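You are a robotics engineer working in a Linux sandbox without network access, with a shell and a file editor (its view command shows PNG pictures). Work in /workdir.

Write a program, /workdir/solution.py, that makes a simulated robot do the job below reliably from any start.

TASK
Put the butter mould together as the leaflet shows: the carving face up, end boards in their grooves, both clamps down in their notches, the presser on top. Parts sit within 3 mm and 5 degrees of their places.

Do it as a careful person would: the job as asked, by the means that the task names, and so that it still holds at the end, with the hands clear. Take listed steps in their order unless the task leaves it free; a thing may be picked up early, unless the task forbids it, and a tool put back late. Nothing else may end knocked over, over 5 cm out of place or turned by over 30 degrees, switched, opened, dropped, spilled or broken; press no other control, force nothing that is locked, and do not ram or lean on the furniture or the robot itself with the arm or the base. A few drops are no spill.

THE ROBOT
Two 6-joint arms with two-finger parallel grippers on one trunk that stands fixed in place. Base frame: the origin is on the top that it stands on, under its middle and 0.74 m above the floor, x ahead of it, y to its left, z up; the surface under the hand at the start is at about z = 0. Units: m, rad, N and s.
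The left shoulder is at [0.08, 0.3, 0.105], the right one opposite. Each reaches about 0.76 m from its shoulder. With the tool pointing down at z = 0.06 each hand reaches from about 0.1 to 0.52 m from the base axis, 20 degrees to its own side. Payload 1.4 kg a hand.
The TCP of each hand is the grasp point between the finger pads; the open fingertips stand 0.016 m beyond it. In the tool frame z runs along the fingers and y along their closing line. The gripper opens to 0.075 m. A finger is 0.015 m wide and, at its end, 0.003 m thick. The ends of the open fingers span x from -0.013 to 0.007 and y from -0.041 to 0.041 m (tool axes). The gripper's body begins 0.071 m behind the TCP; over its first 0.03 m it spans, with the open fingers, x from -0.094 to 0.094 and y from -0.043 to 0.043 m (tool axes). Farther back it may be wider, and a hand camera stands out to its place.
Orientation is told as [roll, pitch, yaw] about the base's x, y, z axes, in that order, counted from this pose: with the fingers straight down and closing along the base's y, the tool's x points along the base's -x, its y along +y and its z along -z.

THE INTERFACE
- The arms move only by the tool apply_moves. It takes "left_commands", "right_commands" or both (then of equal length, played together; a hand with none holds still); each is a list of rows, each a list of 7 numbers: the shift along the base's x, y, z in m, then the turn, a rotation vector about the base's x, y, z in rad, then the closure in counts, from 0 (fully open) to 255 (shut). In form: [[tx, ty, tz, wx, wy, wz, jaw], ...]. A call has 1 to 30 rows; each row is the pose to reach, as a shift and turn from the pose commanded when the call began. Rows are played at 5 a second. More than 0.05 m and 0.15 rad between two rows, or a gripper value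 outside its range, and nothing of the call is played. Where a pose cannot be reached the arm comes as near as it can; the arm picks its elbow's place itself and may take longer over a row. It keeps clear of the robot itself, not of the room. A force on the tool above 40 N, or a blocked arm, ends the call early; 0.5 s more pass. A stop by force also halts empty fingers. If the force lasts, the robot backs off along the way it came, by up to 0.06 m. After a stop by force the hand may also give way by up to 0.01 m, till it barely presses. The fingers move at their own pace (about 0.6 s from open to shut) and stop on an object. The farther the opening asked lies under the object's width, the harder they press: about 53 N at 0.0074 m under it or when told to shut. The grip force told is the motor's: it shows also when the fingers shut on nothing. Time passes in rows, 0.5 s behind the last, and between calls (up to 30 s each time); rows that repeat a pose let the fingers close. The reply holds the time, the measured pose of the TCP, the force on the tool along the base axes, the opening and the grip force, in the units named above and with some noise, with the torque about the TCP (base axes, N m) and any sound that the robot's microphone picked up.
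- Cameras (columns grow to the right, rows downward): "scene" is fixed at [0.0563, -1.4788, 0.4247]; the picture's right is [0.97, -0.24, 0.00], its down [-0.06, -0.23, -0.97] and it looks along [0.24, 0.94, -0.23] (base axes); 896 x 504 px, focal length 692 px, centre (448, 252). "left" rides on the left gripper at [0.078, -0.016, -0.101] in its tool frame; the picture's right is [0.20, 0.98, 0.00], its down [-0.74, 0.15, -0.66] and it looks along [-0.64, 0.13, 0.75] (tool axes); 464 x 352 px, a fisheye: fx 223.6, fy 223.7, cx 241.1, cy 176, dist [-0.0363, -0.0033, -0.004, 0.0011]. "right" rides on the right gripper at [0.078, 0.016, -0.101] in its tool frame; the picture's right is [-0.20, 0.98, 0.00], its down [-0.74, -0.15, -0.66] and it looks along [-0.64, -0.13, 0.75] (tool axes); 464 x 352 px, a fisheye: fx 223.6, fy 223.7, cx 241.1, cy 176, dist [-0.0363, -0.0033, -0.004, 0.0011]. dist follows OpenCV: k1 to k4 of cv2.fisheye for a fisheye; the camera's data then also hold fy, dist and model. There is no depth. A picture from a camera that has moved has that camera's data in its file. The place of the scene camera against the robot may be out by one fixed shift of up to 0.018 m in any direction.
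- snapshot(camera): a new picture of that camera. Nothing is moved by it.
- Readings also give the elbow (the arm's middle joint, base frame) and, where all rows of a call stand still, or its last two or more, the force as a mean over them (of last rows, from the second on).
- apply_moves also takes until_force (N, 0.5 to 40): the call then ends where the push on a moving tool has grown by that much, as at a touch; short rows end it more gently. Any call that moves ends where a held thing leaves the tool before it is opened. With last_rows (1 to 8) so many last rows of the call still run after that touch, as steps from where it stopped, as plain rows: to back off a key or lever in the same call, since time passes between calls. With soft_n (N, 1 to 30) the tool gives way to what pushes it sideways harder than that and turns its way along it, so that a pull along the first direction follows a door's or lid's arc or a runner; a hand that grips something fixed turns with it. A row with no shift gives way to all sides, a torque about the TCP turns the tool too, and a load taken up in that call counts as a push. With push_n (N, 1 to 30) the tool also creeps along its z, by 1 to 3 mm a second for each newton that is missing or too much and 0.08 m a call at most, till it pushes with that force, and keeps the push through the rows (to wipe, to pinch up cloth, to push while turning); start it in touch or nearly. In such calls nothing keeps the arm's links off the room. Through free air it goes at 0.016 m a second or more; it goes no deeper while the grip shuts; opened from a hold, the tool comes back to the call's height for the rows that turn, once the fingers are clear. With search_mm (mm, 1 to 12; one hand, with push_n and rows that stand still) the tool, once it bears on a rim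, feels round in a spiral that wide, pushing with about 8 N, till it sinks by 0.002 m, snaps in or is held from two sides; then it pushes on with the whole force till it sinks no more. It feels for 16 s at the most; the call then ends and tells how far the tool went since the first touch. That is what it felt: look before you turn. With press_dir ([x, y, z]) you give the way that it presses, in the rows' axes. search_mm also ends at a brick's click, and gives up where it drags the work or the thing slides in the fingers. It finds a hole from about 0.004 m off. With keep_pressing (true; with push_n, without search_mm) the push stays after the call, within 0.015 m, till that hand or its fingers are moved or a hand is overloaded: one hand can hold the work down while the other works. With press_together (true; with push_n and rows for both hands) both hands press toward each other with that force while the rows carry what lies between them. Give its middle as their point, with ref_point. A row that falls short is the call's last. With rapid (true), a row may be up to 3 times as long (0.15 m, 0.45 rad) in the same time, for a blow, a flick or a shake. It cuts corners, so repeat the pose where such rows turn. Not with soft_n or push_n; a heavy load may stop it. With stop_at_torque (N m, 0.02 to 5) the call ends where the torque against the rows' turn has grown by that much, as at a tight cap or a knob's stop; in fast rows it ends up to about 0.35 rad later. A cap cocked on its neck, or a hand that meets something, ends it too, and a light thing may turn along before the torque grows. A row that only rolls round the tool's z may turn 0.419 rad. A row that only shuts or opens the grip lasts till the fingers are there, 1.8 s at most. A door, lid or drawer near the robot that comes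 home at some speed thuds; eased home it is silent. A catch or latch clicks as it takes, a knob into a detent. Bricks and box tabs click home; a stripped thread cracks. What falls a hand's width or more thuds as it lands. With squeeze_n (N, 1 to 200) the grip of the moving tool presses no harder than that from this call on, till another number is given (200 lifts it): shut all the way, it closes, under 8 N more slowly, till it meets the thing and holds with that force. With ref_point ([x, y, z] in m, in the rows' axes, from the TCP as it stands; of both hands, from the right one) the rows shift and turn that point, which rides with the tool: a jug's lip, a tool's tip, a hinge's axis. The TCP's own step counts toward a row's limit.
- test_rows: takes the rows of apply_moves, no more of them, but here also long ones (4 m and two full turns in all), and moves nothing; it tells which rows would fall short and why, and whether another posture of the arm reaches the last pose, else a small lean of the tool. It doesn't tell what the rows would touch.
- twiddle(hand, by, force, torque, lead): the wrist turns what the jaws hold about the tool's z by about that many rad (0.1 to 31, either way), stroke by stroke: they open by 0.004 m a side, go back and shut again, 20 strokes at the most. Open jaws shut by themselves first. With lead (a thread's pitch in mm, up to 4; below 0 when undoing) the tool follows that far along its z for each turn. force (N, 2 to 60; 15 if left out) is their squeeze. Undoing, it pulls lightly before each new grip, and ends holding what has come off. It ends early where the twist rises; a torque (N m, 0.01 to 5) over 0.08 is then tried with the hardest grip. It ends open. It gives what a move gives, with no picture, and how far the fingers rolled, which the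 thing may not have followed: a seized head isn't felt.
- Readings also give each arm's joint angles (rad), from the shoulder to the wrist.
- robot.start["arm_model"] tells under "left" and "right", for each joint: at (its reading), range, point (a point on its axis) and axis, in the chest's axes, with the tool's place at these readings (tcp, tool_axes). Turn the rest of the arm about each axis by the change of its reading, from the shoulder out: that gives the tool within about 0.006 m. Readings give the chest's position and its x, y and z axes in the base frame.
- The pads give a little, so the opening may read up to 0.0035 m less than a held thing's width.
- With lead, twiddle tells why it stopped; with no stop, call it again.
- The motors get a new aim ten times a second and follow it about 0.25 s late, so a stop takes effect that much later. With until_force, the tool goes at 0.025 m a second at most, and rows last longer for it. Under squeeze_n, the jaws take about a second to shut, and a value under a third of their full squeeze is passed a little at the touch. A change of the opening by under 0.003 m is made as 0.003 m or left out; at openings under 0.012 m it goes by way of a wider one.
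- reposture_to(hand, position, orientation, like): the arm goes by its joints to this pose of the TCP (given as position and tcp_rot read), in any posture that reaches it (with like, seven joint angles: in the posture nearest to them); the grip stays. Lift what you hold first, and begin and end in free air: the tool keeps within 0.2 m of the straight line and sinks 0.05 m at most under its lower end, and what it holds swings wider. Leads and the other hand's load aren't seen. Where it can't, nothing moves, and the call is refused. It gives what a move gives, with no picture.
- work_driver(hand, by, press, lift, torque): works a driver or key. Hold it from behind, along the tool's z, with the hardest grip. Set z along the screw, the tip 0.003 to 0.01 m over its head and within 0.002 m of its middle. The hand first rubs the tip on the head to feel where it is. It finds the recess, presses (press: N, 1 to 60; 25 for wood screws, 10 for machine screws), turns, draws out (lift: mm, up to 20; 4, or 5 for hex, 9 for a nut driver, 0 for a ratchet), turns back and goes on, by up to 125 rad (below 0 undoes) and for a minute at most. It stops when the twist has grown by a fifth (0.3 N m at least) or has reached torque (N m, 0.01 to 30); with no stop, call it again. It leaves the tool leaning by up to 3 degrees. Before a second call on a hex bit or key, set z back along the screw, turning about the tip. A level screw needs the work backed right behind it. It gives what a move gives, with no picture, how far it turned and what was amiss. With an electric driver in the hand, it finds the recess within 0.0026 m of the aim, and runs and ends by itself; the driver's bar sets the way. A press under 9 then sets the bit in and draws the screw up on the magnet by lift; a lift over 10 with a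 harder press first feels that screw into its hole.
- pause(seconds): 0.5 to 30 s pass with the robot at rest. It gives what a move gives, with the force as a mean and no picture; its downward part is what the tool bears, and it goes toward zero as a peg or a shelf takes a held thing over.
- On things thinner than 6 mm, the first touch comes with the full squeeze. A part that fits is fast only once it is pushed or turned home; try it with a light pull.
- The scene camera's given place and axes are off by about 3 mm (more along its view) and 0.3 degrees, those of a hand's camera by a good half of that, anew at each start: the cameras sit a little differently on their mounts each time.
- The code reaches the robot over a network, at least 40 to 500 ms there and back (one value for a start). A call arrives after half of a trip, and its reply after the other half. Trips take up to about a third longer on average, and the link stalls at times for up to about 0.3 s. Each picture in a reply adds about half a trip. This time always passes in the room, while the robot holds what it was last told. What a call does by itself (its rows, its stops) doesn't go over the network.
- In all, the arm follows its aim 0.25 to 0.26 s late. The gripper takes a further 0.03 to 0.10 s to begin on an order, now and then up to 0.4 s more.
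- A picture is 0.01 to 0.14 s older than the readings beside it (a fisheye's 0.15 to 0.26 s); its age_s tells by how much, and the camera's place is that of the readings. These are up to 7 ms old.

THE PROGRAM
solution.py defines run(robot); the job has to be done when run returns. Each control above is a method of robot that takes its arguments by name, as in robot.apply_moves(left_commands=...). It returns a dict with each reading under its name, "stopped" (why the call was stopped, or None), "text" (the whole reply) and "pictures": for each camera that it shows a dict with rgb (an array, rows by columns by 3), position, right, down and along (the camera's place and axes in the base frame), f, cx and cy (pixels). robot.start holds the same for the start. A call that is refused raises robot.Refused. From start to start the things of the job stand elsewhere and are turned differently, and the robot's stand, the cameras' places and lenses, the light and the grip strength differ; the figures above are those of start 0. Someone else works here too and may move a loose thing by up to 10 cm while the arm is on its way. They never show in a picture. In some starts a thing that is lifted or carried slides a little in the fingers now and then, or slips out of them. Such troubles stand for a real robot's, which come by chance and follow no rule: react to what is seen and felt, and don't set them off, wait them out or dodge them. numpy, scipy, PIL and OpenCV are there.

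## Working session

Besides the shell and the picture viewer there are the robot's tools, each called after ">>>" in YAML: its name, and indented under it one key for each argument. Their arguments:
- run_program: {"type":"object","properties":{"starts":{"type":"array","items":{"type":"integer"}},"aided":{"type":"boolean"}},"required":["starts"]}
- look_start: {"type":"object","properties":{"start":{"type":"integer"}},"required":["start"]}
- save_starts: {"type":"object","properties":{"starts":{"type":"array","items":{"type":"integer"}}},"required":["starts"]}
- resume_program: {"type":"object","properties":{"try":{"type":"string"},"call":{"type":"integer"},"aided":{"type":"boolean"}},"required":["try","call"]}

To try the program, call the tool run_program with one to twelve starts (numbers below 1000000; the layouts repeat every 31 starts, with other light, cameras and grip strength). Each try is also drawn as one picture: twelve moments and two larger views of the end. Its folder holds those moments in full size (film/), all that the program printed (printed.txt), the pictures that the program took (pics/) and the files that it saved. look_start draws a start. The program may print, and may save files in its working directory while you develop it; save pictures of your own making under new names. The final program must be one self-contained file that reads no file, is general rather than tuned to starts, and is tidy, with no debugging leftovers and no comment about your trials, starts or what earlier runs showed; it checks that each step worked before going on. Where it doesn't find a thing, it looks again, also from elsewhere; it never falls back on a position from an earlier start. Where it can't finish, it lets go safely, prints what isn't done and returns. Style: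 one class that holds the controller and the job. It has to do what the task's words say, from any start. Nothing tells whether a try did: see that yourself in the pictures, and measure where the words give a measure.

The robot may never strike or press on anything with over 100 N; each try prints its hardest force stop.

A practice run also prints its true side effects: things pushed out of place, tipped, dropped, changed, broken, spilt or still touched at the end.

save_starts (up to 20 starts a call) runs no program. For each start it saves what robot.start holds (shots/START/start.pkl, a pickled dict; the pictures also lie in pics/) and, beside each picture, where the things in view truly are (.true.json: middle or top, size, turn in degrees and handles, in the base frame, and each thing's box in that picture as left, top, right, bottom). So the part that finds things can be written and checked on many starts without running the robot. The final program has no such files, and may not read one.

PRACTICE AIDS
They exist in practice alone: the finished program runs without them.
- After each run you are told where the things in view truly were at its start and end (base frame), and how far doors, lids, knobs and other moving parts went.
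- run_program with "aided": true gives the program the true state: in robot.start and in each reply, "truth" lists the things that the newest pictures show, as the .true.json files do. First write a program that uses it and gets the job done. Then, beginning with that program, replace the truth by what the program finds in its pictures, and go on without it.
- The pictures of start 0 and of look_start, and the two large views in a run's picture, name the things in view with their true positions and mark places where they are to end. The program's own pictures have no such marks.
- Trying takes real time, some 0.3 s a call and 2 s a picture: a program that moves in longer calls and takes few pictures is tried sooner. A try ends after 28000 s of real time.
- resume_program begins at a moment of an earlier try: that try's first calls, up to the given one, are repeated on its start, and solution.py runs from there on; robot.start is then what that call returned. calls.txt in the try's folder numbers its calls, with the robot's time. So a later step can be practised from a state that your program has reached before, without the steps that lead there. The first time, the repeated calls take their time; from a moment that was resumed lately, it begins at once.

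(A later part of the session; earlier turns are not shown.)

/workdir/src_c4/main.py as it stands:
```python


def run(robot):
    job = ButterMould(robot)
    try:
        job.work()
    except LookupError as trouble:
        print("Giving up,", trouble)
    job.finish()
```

View /workdir/v/a.png

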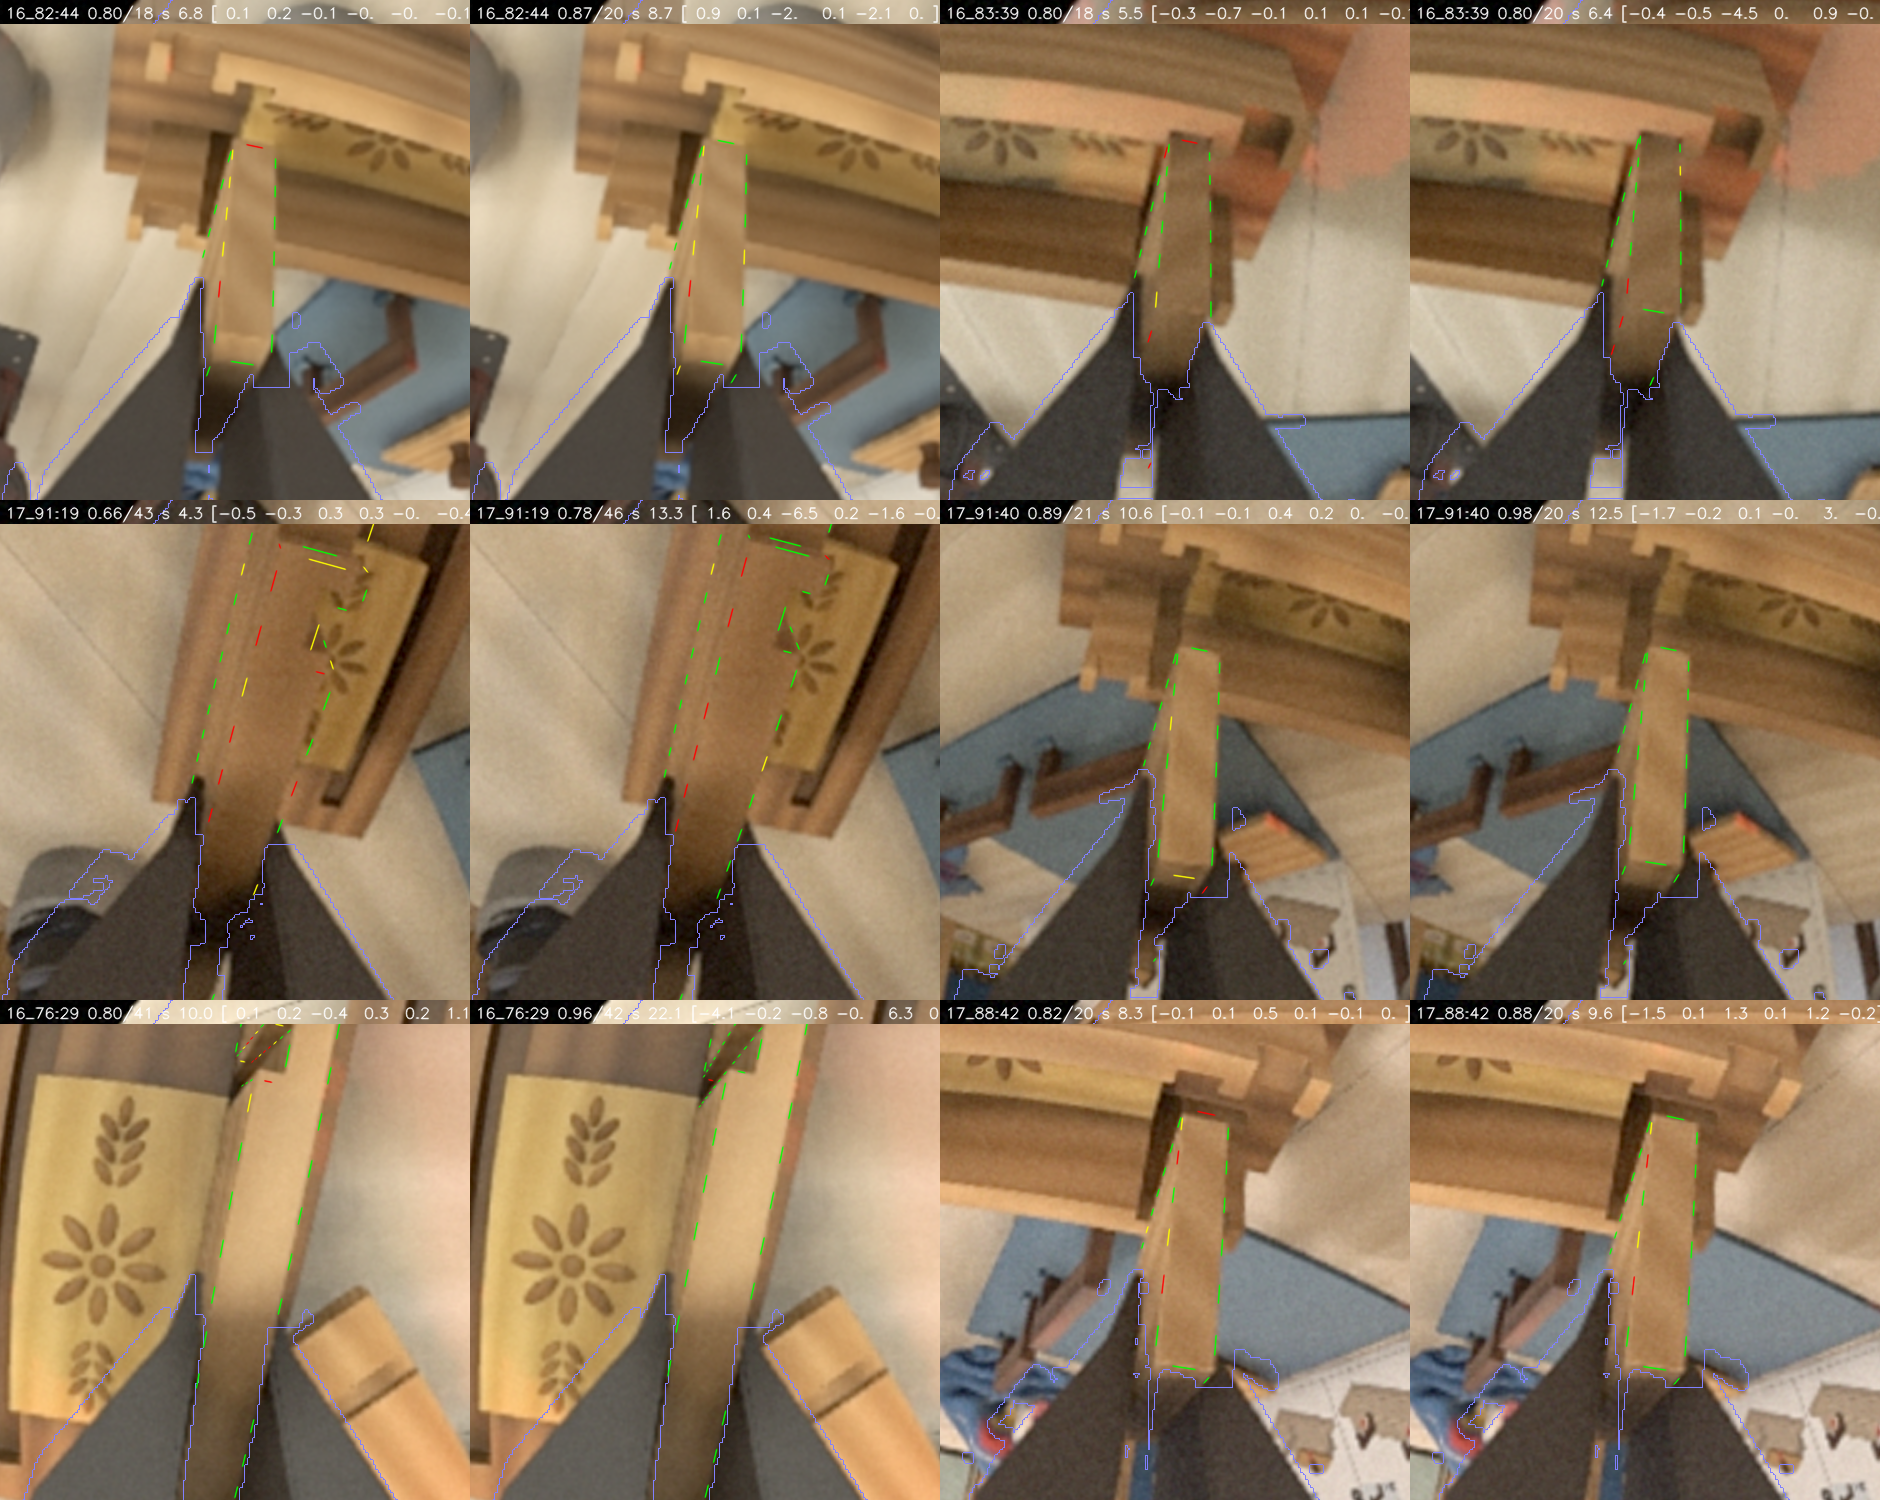

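```bash
cd /workdir && for r in runs/01[4567]_*; do awk -v r=${r:6:2}_${r:14} '/^== (plate|side|end|clamp|presser)/{k=$2; g=$0; sub(/.*grip/,"",g); sub(/\].*/,"",g); n=split(g,a," ")} /^  slid/{s=$0; sub(/.*slid /,"",s); sub(/ @.*/,"",s); printf "%s %s tilt(%s %s) %s\n", r,k,a[n-2],a[n-1],s}' $r/log.txt; done | grep -v "16_76\|16_82 plate" | awk '{$1=$1};1' | sort -k2,2 | tr -d '[]' | awk '{printf "%s %s %s%s | %.0f %.0f %.0f | %.0f %.0f %.0f;  ", $1,$2,$3,$4,$5,$6,$7,$8,$9,$10; if(NR%2==0) print ""}'
```

```text
14_63 clamp tilt(0.-0.17) | 2 1 -4 | -0 -3 -0;  14_64 clamp tilt(0.-0.17) | 2 -0 1 | -0 -1 0;  
14_68 clamp tilt(0.-0.26) | 2 -1 -4 | -0 -2 0;  14_68 clamp tilt(0.-0.26) | -1 -0 5 | -0 2 0;  
14_70 clamp tilt(0.-0.26) | 2 -0 -4 | -0 -1 0;  14_71 clamp tilt(0.-0.17) | 1 0 -3 | 0 -2 -0;  
16_79 clamp tilt(0.-0.17) | 1 -0 -3 | -0 -1 0;  16_83 clamp tilt(0.-0.17) | 1 0 -6 | -0 -1 -0;  
16_83 clamp tilt(0.-0.17) | 2 -0 -3 | -0 -2 0;  17_76 clamp tilt(0.14-0.) | -1 0 -3 | 0 1 0;  
17_89 clamp tilt(0.-0.35) | 3 -0 1 | -0 -1 0;  17_91 clamp tilt(0.27-0.) | -1 0 -5 | -0 1 -0;  
14_63 end tilt(0.-0.26) | 0 1 -6 | 0 0 -0;  14_63 end tilt(0.-0.26) | -0 0 -5 | -0 -0 0;  
15_73 end tilt(0.27-0.) | -0 -1 -4 | 0 2 -0;  16_79 end tilt(0.27-0.) | -4 -0 -4 | 0 1 -0;  
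16_82 end tilt(0.68-0.) | -3 -0 -7 | 0 1 -0;  17_76 end tilt(0.-0.17) | 3 0 -2 | 0 -3 -0;  
17_82 end tilt(0.68-0.) | -2 -1 -7 | 0 -0 -0;  17_85 end tilt(0.27-0.) | -1 -0 -3 | 0 1 0;  
17_88 end tilt(0.81-0.) | -3 -1 -6 | 0 1 -0;  17_91 end tilt(0.68-0.) | -1 -0 -6 | 0 1 -0;  
14_63 plate tilt(0.0.) | -1 0 1 | 0 -2 0;  14_70 plate tilt(0.0.) | 1 1 0 | -0 -0 0;  
15_77 plate tilt(0.0.) | 1 -1 2 | -0 -2 0;  16_79 plate tilt(0.0.) | -0 0 -2 | 0 1 -0;  
16_81 plate tilt(0.27-0.) | 0 0 -1 | -0 -1 0;  16_81 plate tilt(0.27-0.) | -2 1 2 | -0 2 -0;  
17_76 plate tilt(0.-0.44) | 2 -0 2 | -0 -2 -0;  17_85 plate tilt(0.94-0.) | -2 1 -4 | -0 8 -0;  
17_90 plate tilt(0.0.) | 2 2 0 | -0 0 0;  14_63 presser tilt(0.05-0.17) | -2 -0 -2 | -0 1 -2;  
14_65 presser tilt(-0.23-0.06) | -1 0 0 | 0 -0 -0;  14_68 presser tilt(0.09-0.16) | -0 -0 -2 | 0 -0 2;  
14_71 presser tilt(-0.27-0.16) | 1 1 -6 | 0 0 3;  14_71 presser tilt(-0.27-0.16) | -2 -2 -7 | -0 0 0;  
14_72 presser tilt(-0.34-0.09) | -3 -1 0 | -0 1 -0;  16_83 presser tilt(-0.18-0.11) | 2 3 -6 | 2 -1 3;  
16_83 presser tilt(-0.18-0.11) | -0 0 1 | 0 1 -0;  17_76 presser tilt(0.0.26) | -1 1 1 | 0 -0 0;  
17_82 presser tilt(0.07-0.26) | -2 -1 0 | 0 -1 -1;  17_84 presser tilt(-0.27-0.16) | 1 -1 -2 | -1 1 3;  
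17_88 presser tilt(0.07-0.26) | 3 2 -17 | 0 0 -6;  14_63 side tilt(0.0.) | -0 2 -6 | 0 1 -0;  
14_63 side tilt(0.0.) | -2 1 -7 | 0 1 -0;  14_66 side tilt(0.-0.7) | -2 0 3 | -0 1 -0;  
14_68 side tilt(0.0.) | 0 1 -2 | -0 -1 -0;  14_70 side tilt(0.0.) | 0 0 -0 | -0 -1 -0;  
14_72 side tilt(0.-0.17) | -1 0 0 | 0 -0 -0;  15_73 side tilt(-0.140.) | 1 0 0 | -0 0 0;  
15_73 side tilt(0.0.) | -2 0 -0 | 0 3 0;  15_73 side tilt(0.0.) | -3 -1 -2 | 0 3 -0;  
16_79 side tilt(0.0.) | -0 0 -5 | 0 1 0;  16_80 side tilt(0.0.) | 1 -1 3 | 0 0 -0;  
16_80 side tilt(0.0.) | -1 -0 -3 | 0 1 0;  16_82 side tilt(0.-0.09) | 0 1 -9 | -0 -1 -0;  
16_82 side tilt(0.-0.26) | -0 0 -2 | 0 -1 -0;  16_83 side tilt(0.0.) | 1 -0 -4 | -0 -1 -0;  
17_82 side tilt(0.-0.26) | 0 1 -5 | 0 -0 -0;  17_84 side tilt(0.0.) | 1 0 2 | 0 -0 -0;  
17_84 side tilt(0.0.) | -1 -1 -3 | -0 0 0;  17_85 side tilt(0.0.) | 0 0 -4 | 0 -0 0;  
17_85 side tilt(0.0.) | 1 0 -2 | -0 -1 0;  17_85 side tilt(0.0.) | -1 -0 -1 | 0 0 0;  
17_86 side tilt(0.0.) | -1 -1 -2 | -0 1 -0;  17_88 side tilt(0.-0.17) | -0 0 1 | 0 -1 -0;  
17_88 side tilt(0.0.) | -0 0 0 | 0 0 0;  17_90 side tilt(0.-0.09) | 0 0 -2 | 0 -1 -0;  
17_91 side tilt(0.-0.09) | 2 0 -6 | -0 -2 -0;  
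```

```bash
cd /workdir && wc -l src/*.py && cat mk.sh && cat src/main.py && cat src/job.py
```

```text
   314 src/ctl.py
    60 src/dev.py
    32 src/exp1.py
    16 src/exp2.py
    34 src/exp3.py
    39 src/exp4.py
    44 src/exp5.py
     8 src/exp6.py
     7 src/exp7.py
    20 src/exp8.py
   384 src/job.py
   146 src/kin.py
     8 src/main.py
   207 src/model.py
   265 src/see.py
    99 src/srch.py
    39 src/tools.py
   200 src/vis.py
  1922 total
#!/bin/bash
cd /workdir; f=""; for n in "$@"; do f="$f src/$n.py"; done; cat $f > solution.py; python3 -c "import ast;ast.parse(open('solution.py').read())"


def run(robot):
    job = ButterMould(robot)
    try:
        job.work()
    finally:
        job.finish()

    # ---- choosing grips

    def gripping(self, thing):
        """The cost of each grip on a thing in itself; grips like those that have come to nothing cost more."""
        grips = GRIPS[thing.kind]
        return grips.cost + sum(0.15 * np.exp(-(apart(grips.tool, tool, 0.03 * np.eye(3)) / 0.02) ** 2) for tool in thing.tried)

    def taking(self, hand, thing):
        """The cost of each grip on a thing, as it lies, for one hand."""
        grips = GRIPS[thing.kind]
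        T = thing.T @ way_in(grips)
        cost = self.gripping(thing) + strain(self.solve(hand, T)).max(0)
        fair = cost < 1.5
        centres, radii = hand_balls(hand, grips.opening[fair])
        cost[fair] += 3 * cramp(self.room(apply(T[:, fair], centres), radii, thing).min(0))
        return np.where(fair, cost, np.inf)

    def lowering(self, hand, kind, T):
        """The cost for one hand of lowering a part till the tool is at poses T: for its joints, and for nearing the trunk."""
        centres, radii = hand_balls(hand, 0)
        trunk = box_gaps(apply(T, centres[radii > 0]), np.eye(4), FIXTURES[:1]) - radii[radii > 0]
        above = raised(T, PARTS[kind].entries[0] + 0.015)
        return np.maximum(strain(self.solve(hand, T)), strain(self.solve(hand, above))) + cramp(trunk.min(-1) + 0.008)

    def placing(self, hand, thing, seats, tools, width):
        """The cost for one hand of bringing a part to each of some seats, with the tool at each of some poses in the part's frame."""
        T = self.base.T @ seats[:, None] @ tools
        centres, radii = hand_balls(hand, width)
        return self.lowering(hand, thing.kind, T) + cramp(self.room(apply(T, centres), radii, thing))

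    def seating(self, hand, thing, seats):
        """The cost of each grip for bringing a part to the best of some seats."""
        grips = GRIPS[thing.kind]
        cost = np.full(len(grips), np.inf)
        cost[grips.top] = self.placing(hand, thing, seats, grips.tool[grips.top], grips.width[grips.top]).min(0)
        return cost

    def receiving(self, giver, thing, tool, width, seats):
        """The cost of each grip by which the other hand may take a part from a hand that holds it with its tool at a pose."""
        grips = GRIPS[thing.kind]
        centres, radii = hand_balls(giver, width + np.array([0, PARTS[thing.kind].leave]))
        own, sizes = hand_balls(OTHER[giver], grips.opening[grips.top])
        own = apply(way_in(grips[grips.top]), own)
        gap = (cdist(own.reshape(-1, 3), apply(tool, centres).reshape(-1, 3)) - np.tile(radii, 2)).min(1).reshape(own.shape[:-1]) - sizes
        cost = self.gripping(thing) + np.minimum(self.seating(OTHER[giver], thing, seats), np.where(grips.top, 0.6, np.inf))
        cost[grips.top] += cramp(gap.min((0, 2)) - 0.014)
        return np.where(grips.top, cost, np.inf)

    def choose(self, thing, seats):
        """The cheapest way to bring a part to one of some seats, at once or by way of the other hand: cost, hand and grip."""
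        grips, ways = GRIPS[thing.kind], []
        take = {hand: self.taking(hand, thing) for hand in SIGN}
        for hand in SIGN:
            cost = take[hand] + self.seating(hand, thing, seats)
            ways.append((cost.min(), hand, grips[cost.argmin()]))
        if min(way[0] for way in ways) > 0.9:
            for hand in SIGN:
                for i in np.argsort(take[hand])[:30:2]:
                    onward = self.receiving(hand, thing, grips.tool[i], grips.width[i], seats).min()
                    ways.append((take[hand][i] + 0.9 + min(onward, 1 + 0.5 * (not grips.top[i])), hand, grips[i]))
        return min(ways, key=lambda way: way[0])

    def open_seats(self, kind):
        """The seats of a kind of part that are still empty."""
        places = [t.place[:3, 3] for t in self.firm_on(self.base) if t.kind == kind]
        return [seat for seat in STEPS[kind] if all(norm(seat[0, :3, 3] - place) > 0.01 for place in places)]

    def unseated(self, kind):
        return [t for t in self.all(kind) if t not in self.firm_on(self.base)]

    # ---- taking hold and letting go

    def take(self, hand, thing, grip):
        """Grips a thing where it is seen just before."""
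        arm, planned = self.arms[hand], thing.T

        def before(distance):
            return thing.T @ pose(grip.way * distance) @ grip.tool

        def target():
            then, now = strain(self.solve(hand, np.array([planned, thing.T])[:, None] @ way_in(grip))).max(1)
            if apart(planned, thing.T, SHAPES[thing.kind].corners) > 0.025 or now > max(then + 0.1, 0.35):
                raise RuntimeError(f"the {thing.kind} lies otherwise than was thought")
            return before(grip.depth + 0.015)

        arm.jaw = 255 * (1 - grip.opening / FULL_OPEN)
        self.approach(hand, thing, target)
        thing.tried.append(grip.tool)
        back = target()
        self.settle(hand, before(grip.depth + 0.004), 0.002, 2)
        way = self.solve(hand, between(before(grip.depth + 0.004), before(0), 6))
        self.play(hand, self.shake(way, 6, 1.2, 1.2) + self.shake(way[-1], 6, 1.6) + [way[-1]])
        self.trace("at grip", hand, before(0))
        if self.off(hand, before(0)) > 0.005:
            self.play(hand, self.line(hand, back))
            raise RuntimeError(f"the fingers met something on their way to the {thing.kind}")
        self.play(hand, [way[-1]] * 4, 0)
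        self.trace("gripped", hand, before(0))
        if abs(arm.width - grip.width + 0.001) > 0.004:
            self.play(hand, [way[-1]] * 3, grip.opening)
            self.play(hand, self.line(hand, back))
            raise RuntimeError(f"the fingers did not close on the {thing.kind}")
        # The pads square the part up and centre it; along them it stays where it was.
        slip = untwist(inv(before(0)) @ self.tool(hand)) * (1, 0, 1, 0, 1, 0)
        if self.holder(thing):
            self.let_go(OTHER[hand])
        if thing.home is not None:
            thing.home.touched = True
        thing.home, thing.place, arm.held, arm.grip = None, None, thing, grip
        arm.grasp = arm.anchor = inv(grip.tool @ twist(slip) @ self.mount(hand))

    def let_go(self, hand):
        """Opens a hand and draws it away from its part."""
        arm = self.arms[hand]
        thing, grip = arm.held, arm.grip
        away = pose(thing.T[:3, :3] @ grip.way * (grip.depth + 0.018)) @ self.tool(hand)
        arm.held, arm.bias, thing.touched = None, np.zeros(6), True
        self.play(hand, [arm.q] * 3, grip.width + PARTS[thing.kind].leave)
        self.play(hand, self.line(hand, away) + [self.solve(hand, away)])

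    def lift(self, hand):
        """Draws a part that was just gripped straight up, slowly, out of whatever holds it."""
        up = raised(self.tool(hand, self.arms[hand].goal), self.arms[hand].grip.depth * 0.4 + 0.015)
        self.play(hand, self.line(hand, up, 0.007))

    def hand_over(self, giver, grip):
        """Has the other hand take the held part by a grip, in the air between the arms."""
        taker, thing, count = OTHER[giver], self.arms[giver].held, 30000
        T = pose(self.rng.uniform((0.22, -0.1, 0.2), (0.38, 0.1, 0.33), (count, 3)), Rotation.random(count, self.rng).as_rotvec())
        given, taken = self.solve(giver, T @ inv(self.in_hand(giver))), self.solve(taker, T[:, None] @ way_in(grip))
        gone = self.solve(giver, T @ pose(0.08 * self.arms[giver].grip.way) @ inv(self.in_hand(giver)))
        cost = strain(given) + strain(gone) + strain(taken).max(1)
        cost += 0.03 * (norm(given - self.arms[giver].q) + norm(taken[:, 0] - self.arms[taker].q))
        best = np.argsort(cost)[:100]
        (own, radii), (others, sizes) = self.balls(giver, given[best]), self.balls(taker, taken[best, 0])
        arms_apart = np.minimum((norm(own[:, -10:, None] - others[:, None]) - sizes).min((1, 2)) - radii[-1],
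                                (norm(others[:, -10:, None] - own[:, None]) - radii).min((1, 2)) - sizes[-1])
        clear = np.min([arms_apart, self.gaps(giver, given[best]), self.gaps(giver, gone[best]),
                        self.room(others[:, :-10], sizes[:-10], floor=TRAVEL_HEIGHT - 0.04)], 0)
        cost = cost[best] + cramp(clear - 0.04)
        self.trace(f"== hand over {cost.min():.2f} {untwist(T[best[cost.argmin()]])} grip {untwist(grip.tool @ TOOL_DOWN)}")
        if cost.min() > 1.5:
            thing.tried.append(grip.tool)
            raise RuntimeError(f"the hands cannot meet at the {thing.kind}")
        self.travel(giver, given[best[cost.argmin()]])
        self.look(giver, thing)
        self.take(taker, thing, grip)

    def lay_down(self, hand, seats):
        """Sets the held part on a free bit of table, if it can be upright and where a hand can bring it to a seat."""
        thing, count = self.arms[hand].held, 3000
        shape, grips = SHAPES[thing.kind], GRIPS[thing.kind]
        x, y, yaw = self.rng.uniform((0.15, -0.5, -np.pi), (0.45, 0.5, np.pi), (count, 3)).T
        T = flat(x, y, 0, yaw) @ np.where(np.arange(count)[:, None, None] % 2, np.eye(4), CUBE[self.rng.integers(len(CUBE), size=count)])
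        T = raised(T, -apply(T, shape.corners)[..., 2].min(1))
        q = self.solve(hand, raised(T, np.array([[0.0], [0.03]])) @ inv(self.in_hand(hand)))
        cost = strain(q).max(0) + 1.5 * (T[:, 2, 2] < 0.9)
        best = np.argsort(cost)[:300]
        centres, radii = self.balls(hand, q[0, best])
        cost = cost[best] + cramp(self.room(centres[:, :-10] + (0, 0, 0.02), radii[:-10], floor=-0.05) - 0.02)
        cost += cramp(self.room(centres[:, :-10] + (0, 0, 0.004), radii[:-10]))
        top = grips.top & (grips.cost < 0.1)
        cost += np.min([(strain(self.solve(h, T[best, None] @ grips.tool[top])) + self.seating(h, thing, seats)[top]).min(1) for h in SIGN], 0).clip(0, 1)
        T = T[best[cost.argmin()]]
        way = self.ascent(hand, self.solve(hand, raised(T, 0.015) @ inv(self.in_hand(hand))))[::-1]
        self.travel(hand, way[0])
        self.play(hand, way + way[-1:])
        self.look(hand, thing)
        down = self.line(hand, raised(T, -0.004) @ inv(self.in_hand(hand)), 0.002)
        self.play(hand, self.shake(np.array(down), len(down), 1.4, 1.4) + down[-1:])
        self.let_go(hand)

    # ---- the steps

    def base_room(self, T):
        """The clearance of the base's rim if it lay at these poses."""
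        rim = SHAPES["base"].skin
        return self.room(apply(T, rim[rim[:, 2] < 0.003] + (0, 0, 0.003)), 0.0, self.base, floor=-1.0)

    def base_spots(self):
        """Poses for the base, clear of other things, with the cost of bringing all parts there; the cheapest first."""
        x, y, yaw = np.array(list(product(np.arange(0.19, 0.32, 0.02), np.arange(-0.12, 0.2, 0.02), np.radians(np.arange(-90, 90, 15))))).T
        spots = flat(x, y, 0, yaw)
        spots = np.r_[self.base.T[None], spots[self.base_room(spots) > 0.02]]
        total = np.where(np.arange(len(spots)), 0.1, 0.0)
        for kind, seats in STEPS.items():
            grips, things = GRIPS[kind], self.all(kind)
            table = np.full((len(things), len(seats), len(spots)), 1.5)
            for hand in SIGN:
                take = np.array([np.where(grips.top, self.taking(hand, t), np.inf) for t in things])
                some = np.argsort(take.min(0))[:60:2]
                some = some[take.min(0)[some] < 1]
                for j, seat in enumerate(seats * (len(some) > 0)):
                    put = self.lowering(hand, kind, spots[:, None, None] @ seat[:, None] @ grips.tool[some]).min(1)
                    table[:, j] = np.minimum(table[:, j], (take[:, None, some] + put).min(-1))
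            total += np.minimum(np.trace(table), np.trace(table[::-1]))
        order = np.argsort(total)
        return spots[order], total[order]

    def bring_base(self):
        """Slides the base, with the fingertips in its slots, to where both hands can work on it."""
        base, grips, ways = self.base, GRIPS["base"], []
        take, least = {hand: self.taking(hand, base) for hand in SIGN}, min(0.01, self.base_room(base.T) - 0.001)
        for spot, cost in zip(*self.base_spots()):
            if ways and cost > min(way[0] for way in ways):
                break
            if np.allclose(spot, base.T):
                ways.append((cost, None, None, None))
                break
            for goal, detour in product((spot, spot @ HALF_TURN), range(8)):
                middle = pose(self.rng.normal(size=3) * (0.03, 0.04, 0) * (detour > 0)) @ between(base.T, goal, 2)[0]
                middle = middle @ flat(0, 0, 0, self.rng.normal() * 0.4 * (detour > 0))
                path = np.r_[between(base.T, middle, 8), between(middle, goal, 8)]
                if abs(untwist(inv(base.T) @ goal)[5]) < 2.2 and self.base_room(path).min() > least:
                    for hand in SIGN:
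                        grip_cost = take[hand] + strain(self.solve(hand, path[:, None] @ grips.tool)).max(0)
                        ways.append((cost + max(grip_cost.min() - 0.15, 0), hand, grips[grip_cost.argmin()], path))
                    break
        cost, hand, grip, path = min(ways, key=lambda way: way[0])
        self.trace(f"== base {hand} cost {cost:.2f} to {None if hand is None else untwist(path[-1])}")
        if hand is not None:
            self.park(OTHER[hand])
            self.take(hand, base, grip)
            way = list(self.solve(hand, path @ grip.tool))
            try:
                self.play(hand, way + self.shake(way[-1], 6) + way[-1:])
            finally:
                if self.holder(base):
                    self.let_go(hand)
                base.T = flat(*base.T[:2, 3], 0, yaw_of(base.T))
            self.look(hand, base)
        # A held part hides much of the base, so both empty hands take their bearings from it first.
        for hand in SIGN:
            self.survey(base.T[:2, 3], hand)
        self.base_spot = base.T

    def seat_pose(self, kind, seat):
        """Where a part is to go in the room; end boards and clamps go by where the sides truly stand."""
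        sides = [inv(self.base.T) @ t.T for t in self.firm_on(self.base) if t.kind == "side"]
        if kind in ("end", "clamp") and len(sides) == 2:
            tops = [apply(S, [(seat[0, 3] * np.sign(S[0, 0]), 0, 0.068)])[0] for S in sides]
            across = (tops[0] - tops[1]) * np.sign((tops[0] - tops[1]) @ seat[:3, 0])
            seat = flat(*np.mean(tops, 0)[:2], seat[2, 3], np.arctan2(across[1], across[0]))
        return self.base.T @ seat

    def put(self, hand, seat):
        """Lowers the held part into a seat, lets go, and sees whether it sits there."""
        arm = self.arms[hand]
        thing, part = arm.held, PARTS[arm.held.kind]

        def at(height, offer=(0, 0)):
            return raised(self.seat_pose(thing.kind, seat) @ pose((*offer, 0)), height) @ inv(self.in_hand(hand))

        def height():
            return (thing.T - self.seat_pose(thing.kind, seat))[2, 3]

        def line_up(height, offer):
            for within in (0.004, 0.004, 0.007):
                self.settle(hand, at(height, offer), 0.0008, 3)
                self.look(hand, self.base)
                self.trace("hover", hand, at(0))
                if self.off(hand, at(height, offer)) < within:
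                    return True
            return False

        def sink(start, end, rows, offer=(0, 0)):
            way = self.solve(hand, between(at(start, offer), at(end, offer), rows))
            self.base.touched = True
            self.play(hand, self.shake(way, rows, 1.4, 1.4) + self.shake(way[-1], 4, 1.4) + [way[-1]])
            self.trace(f"sunk to {end:.3f}", hand, at(0))

        def enter(entry):
            for offer in takewhile(lambda offer: line_up(entry + part.hover, offer), OFFERS):
                sink(entry + part.hover, max(entry - 0.008, -0.003), 10 + round(1000 * part.hover), offer)
                if height() < entry - 0.003:
                    return True
                arm.bias *= 0.5
            return False

        first = part.entries[0] + part.hover
        self.approach(hand, self.base, lambda: at(first + 0.011 + 3 * part.aside, (0, -part.aside)))
        self.play(hand, self.line(hand, at(first + 0.004, (0, -part.aside)), 0.005))
        if not all(enter(entry) for entry in part.entries):
            self.lay_down(hand, seat[None])
            raise RuntimeError(f"the {thing.kind} does not enter its seat")
        for press in (0.004, 0.004, 0.006, 0.008):
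            sink(height(), -press, int(max(height(), 0) / 0.003) + 5)
            self.look(hand, self.base)
            self.trace("pressed", hand, at(0))
            if height() < 0.002 and self.off(hand, at(0)) < 0.004:
                break
        else:
            # Well within its guides, a part may be let go to settle by itself.
            if height() > max(part.entries[-1] - 0.005, 0.005) and not thing.failures:
                raise RuntimeError(f"the {thing.kind} does not go home")
        self.let_go(hand)
        thing.T, thing.home, self.base.touched = self.seat_pose(thing.kind, seat), self.base, True
        self.look(hand, thing)
        self.trace(f"seated {thing.kind} {thing.place is not None} {untwist(inv(self.base.T @ seat) @ thing.T) * np.r_[[1000] * 3, [57.3] * 3]}")
        if thing.place is None:
            raise RuntimeError(f"the {thing.kind} does not sit in its seat")

    def in_the_way(self, thing):
        """Whether a part lies on or against the base."""
        shadow = apply(thing.T, SHAPES[thing.kind].skin) * (1, 1, 0) + (0, 0, 0.005)
        return box_gaps(shadow, self.base.T, SHAPES["base"].boxes).min() < 0.005

    def fetch(self, kind):
        """Picks up the next part of a kind: rather one that lies in the way, is easy to take and is near its hand."""
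        things, seats = self.unseated(kind), self.open_seats(kind)
        table = [[(*self.choose(thing, seat), thing, seat) for seat in seats] for thing in things]
        pairings = ([table[i][(i + k) % len(seats)] for i in range(len(seats))] for k in range(len(seats)))
        ways = min(pairings, key=lambda ways: sum(min(way[0], 5) for way in ways))
        ranks = [cost + 0.3 * t.failures - 3 * self.in_the_way(t) - (t.place is None) + 3 * norm(t.T[:2, 3] - (0.06, 0.3 * SIGN[hand]))
                 for cost, hand, _, t, _ in ways]
        cost, hand, grip, thing, seat = ways[np.argmin(ranks)]
        self.trace(f"== {kind} {hand} cost {cost:.2f} grip {untwist(grip.tool @ TOOL_DOWN)} {grip.opening:.3f}")
        self.task = (thing, seat)
        if cost > 4:
            self.lose(thing)
            raise RuntimeError(f"no hand can get at the {kind}")
        self.park(OTHER[hand])
        self.take(hand, thing, grip)
        self.lift(hand)

    def deliver(self, hand):
        """Brings the held part to its seat, or on to the other hand, or to where that one can fetch it."""
        arm, (thing, seat) = self.arms[hand], self.task
        self.park(OTHER[hand])
        cost = self.placing(hand, thing, seat, inv(self.in_hand(hand)), arm.width)[:, 0]
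        if arm.grip.top and cost.min() < 0.8:
            return self.put(hand, seat[cost.argmin()])
        cost = self.receiving(hand, thing, inv(self.in_hand(hand)), arm.width, seat)
        if cost.min() < 1.2:
            return self.hand_over(hand, GRIPS[thing.kind][cost.argmin()])
        self.lay_down(hand, seat)
        thing.failures += 1

    def undone(self):
        """The kinds of part that are not all seated, in the leaflet's order."""
        return [kind for kind in STEPS if self.open_seats(kind)]

    def step(self):
        """Does the next thing that the state of the work asks for."""
        loaded = [hand for hand, arm in self.arms.items() if arm.held is not None]
        if self.missing():
            self.find()
        elif loaded:
            self.deliver(loaded[0])
        elif not self.firm_on(self.base) and (self.base_spot is None or apart(self.base_spot, self.base.T, SHAPES["base"].corners) > 0.03):
            self.task = (self.base, None)
            self.bring_base()
        else:
            self.fetch(self.undone()[0])

    def work(self):
        """Works till the mould is together and is seen to be so, or till a part has failed too often."""
        for _ in range(10 * PATIENCE):
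            if max(t.failures for t in self.things) >= PATIENCE:
                return
            try:
                if self.undone() or self.missing():
                    self.step()
                else:
                    self.survey(self.base.T[:2, 3])
                    if not self.undone() and not self.missing():
                        return
            except (RuntimeError, self.robot.Refused) as trouble:
                print("Trying again, as", trouble)
                self.trace(f"TROUBLE {trouble}")
                self.task[0].failures += 1

    def finish(self):
        """Sets down what is still held, draws both hands clear and tells how the job stands."""
        for hand, arm in self.arms.items():
            for _ in range(3):
                try:
                    if arm.held is not None:
                        self.lay_down(hand, STEPS[arm.held.kind][0])
                    self.park(hand)
                except (RuntimeError, self.robot.Refused) as trouble:
                    print("Trouble in clearing away:", trouble)
        print("Not done, not in place: " + ", ".join(self.undone()) if self.undone() else "The butter mould is together.")
```

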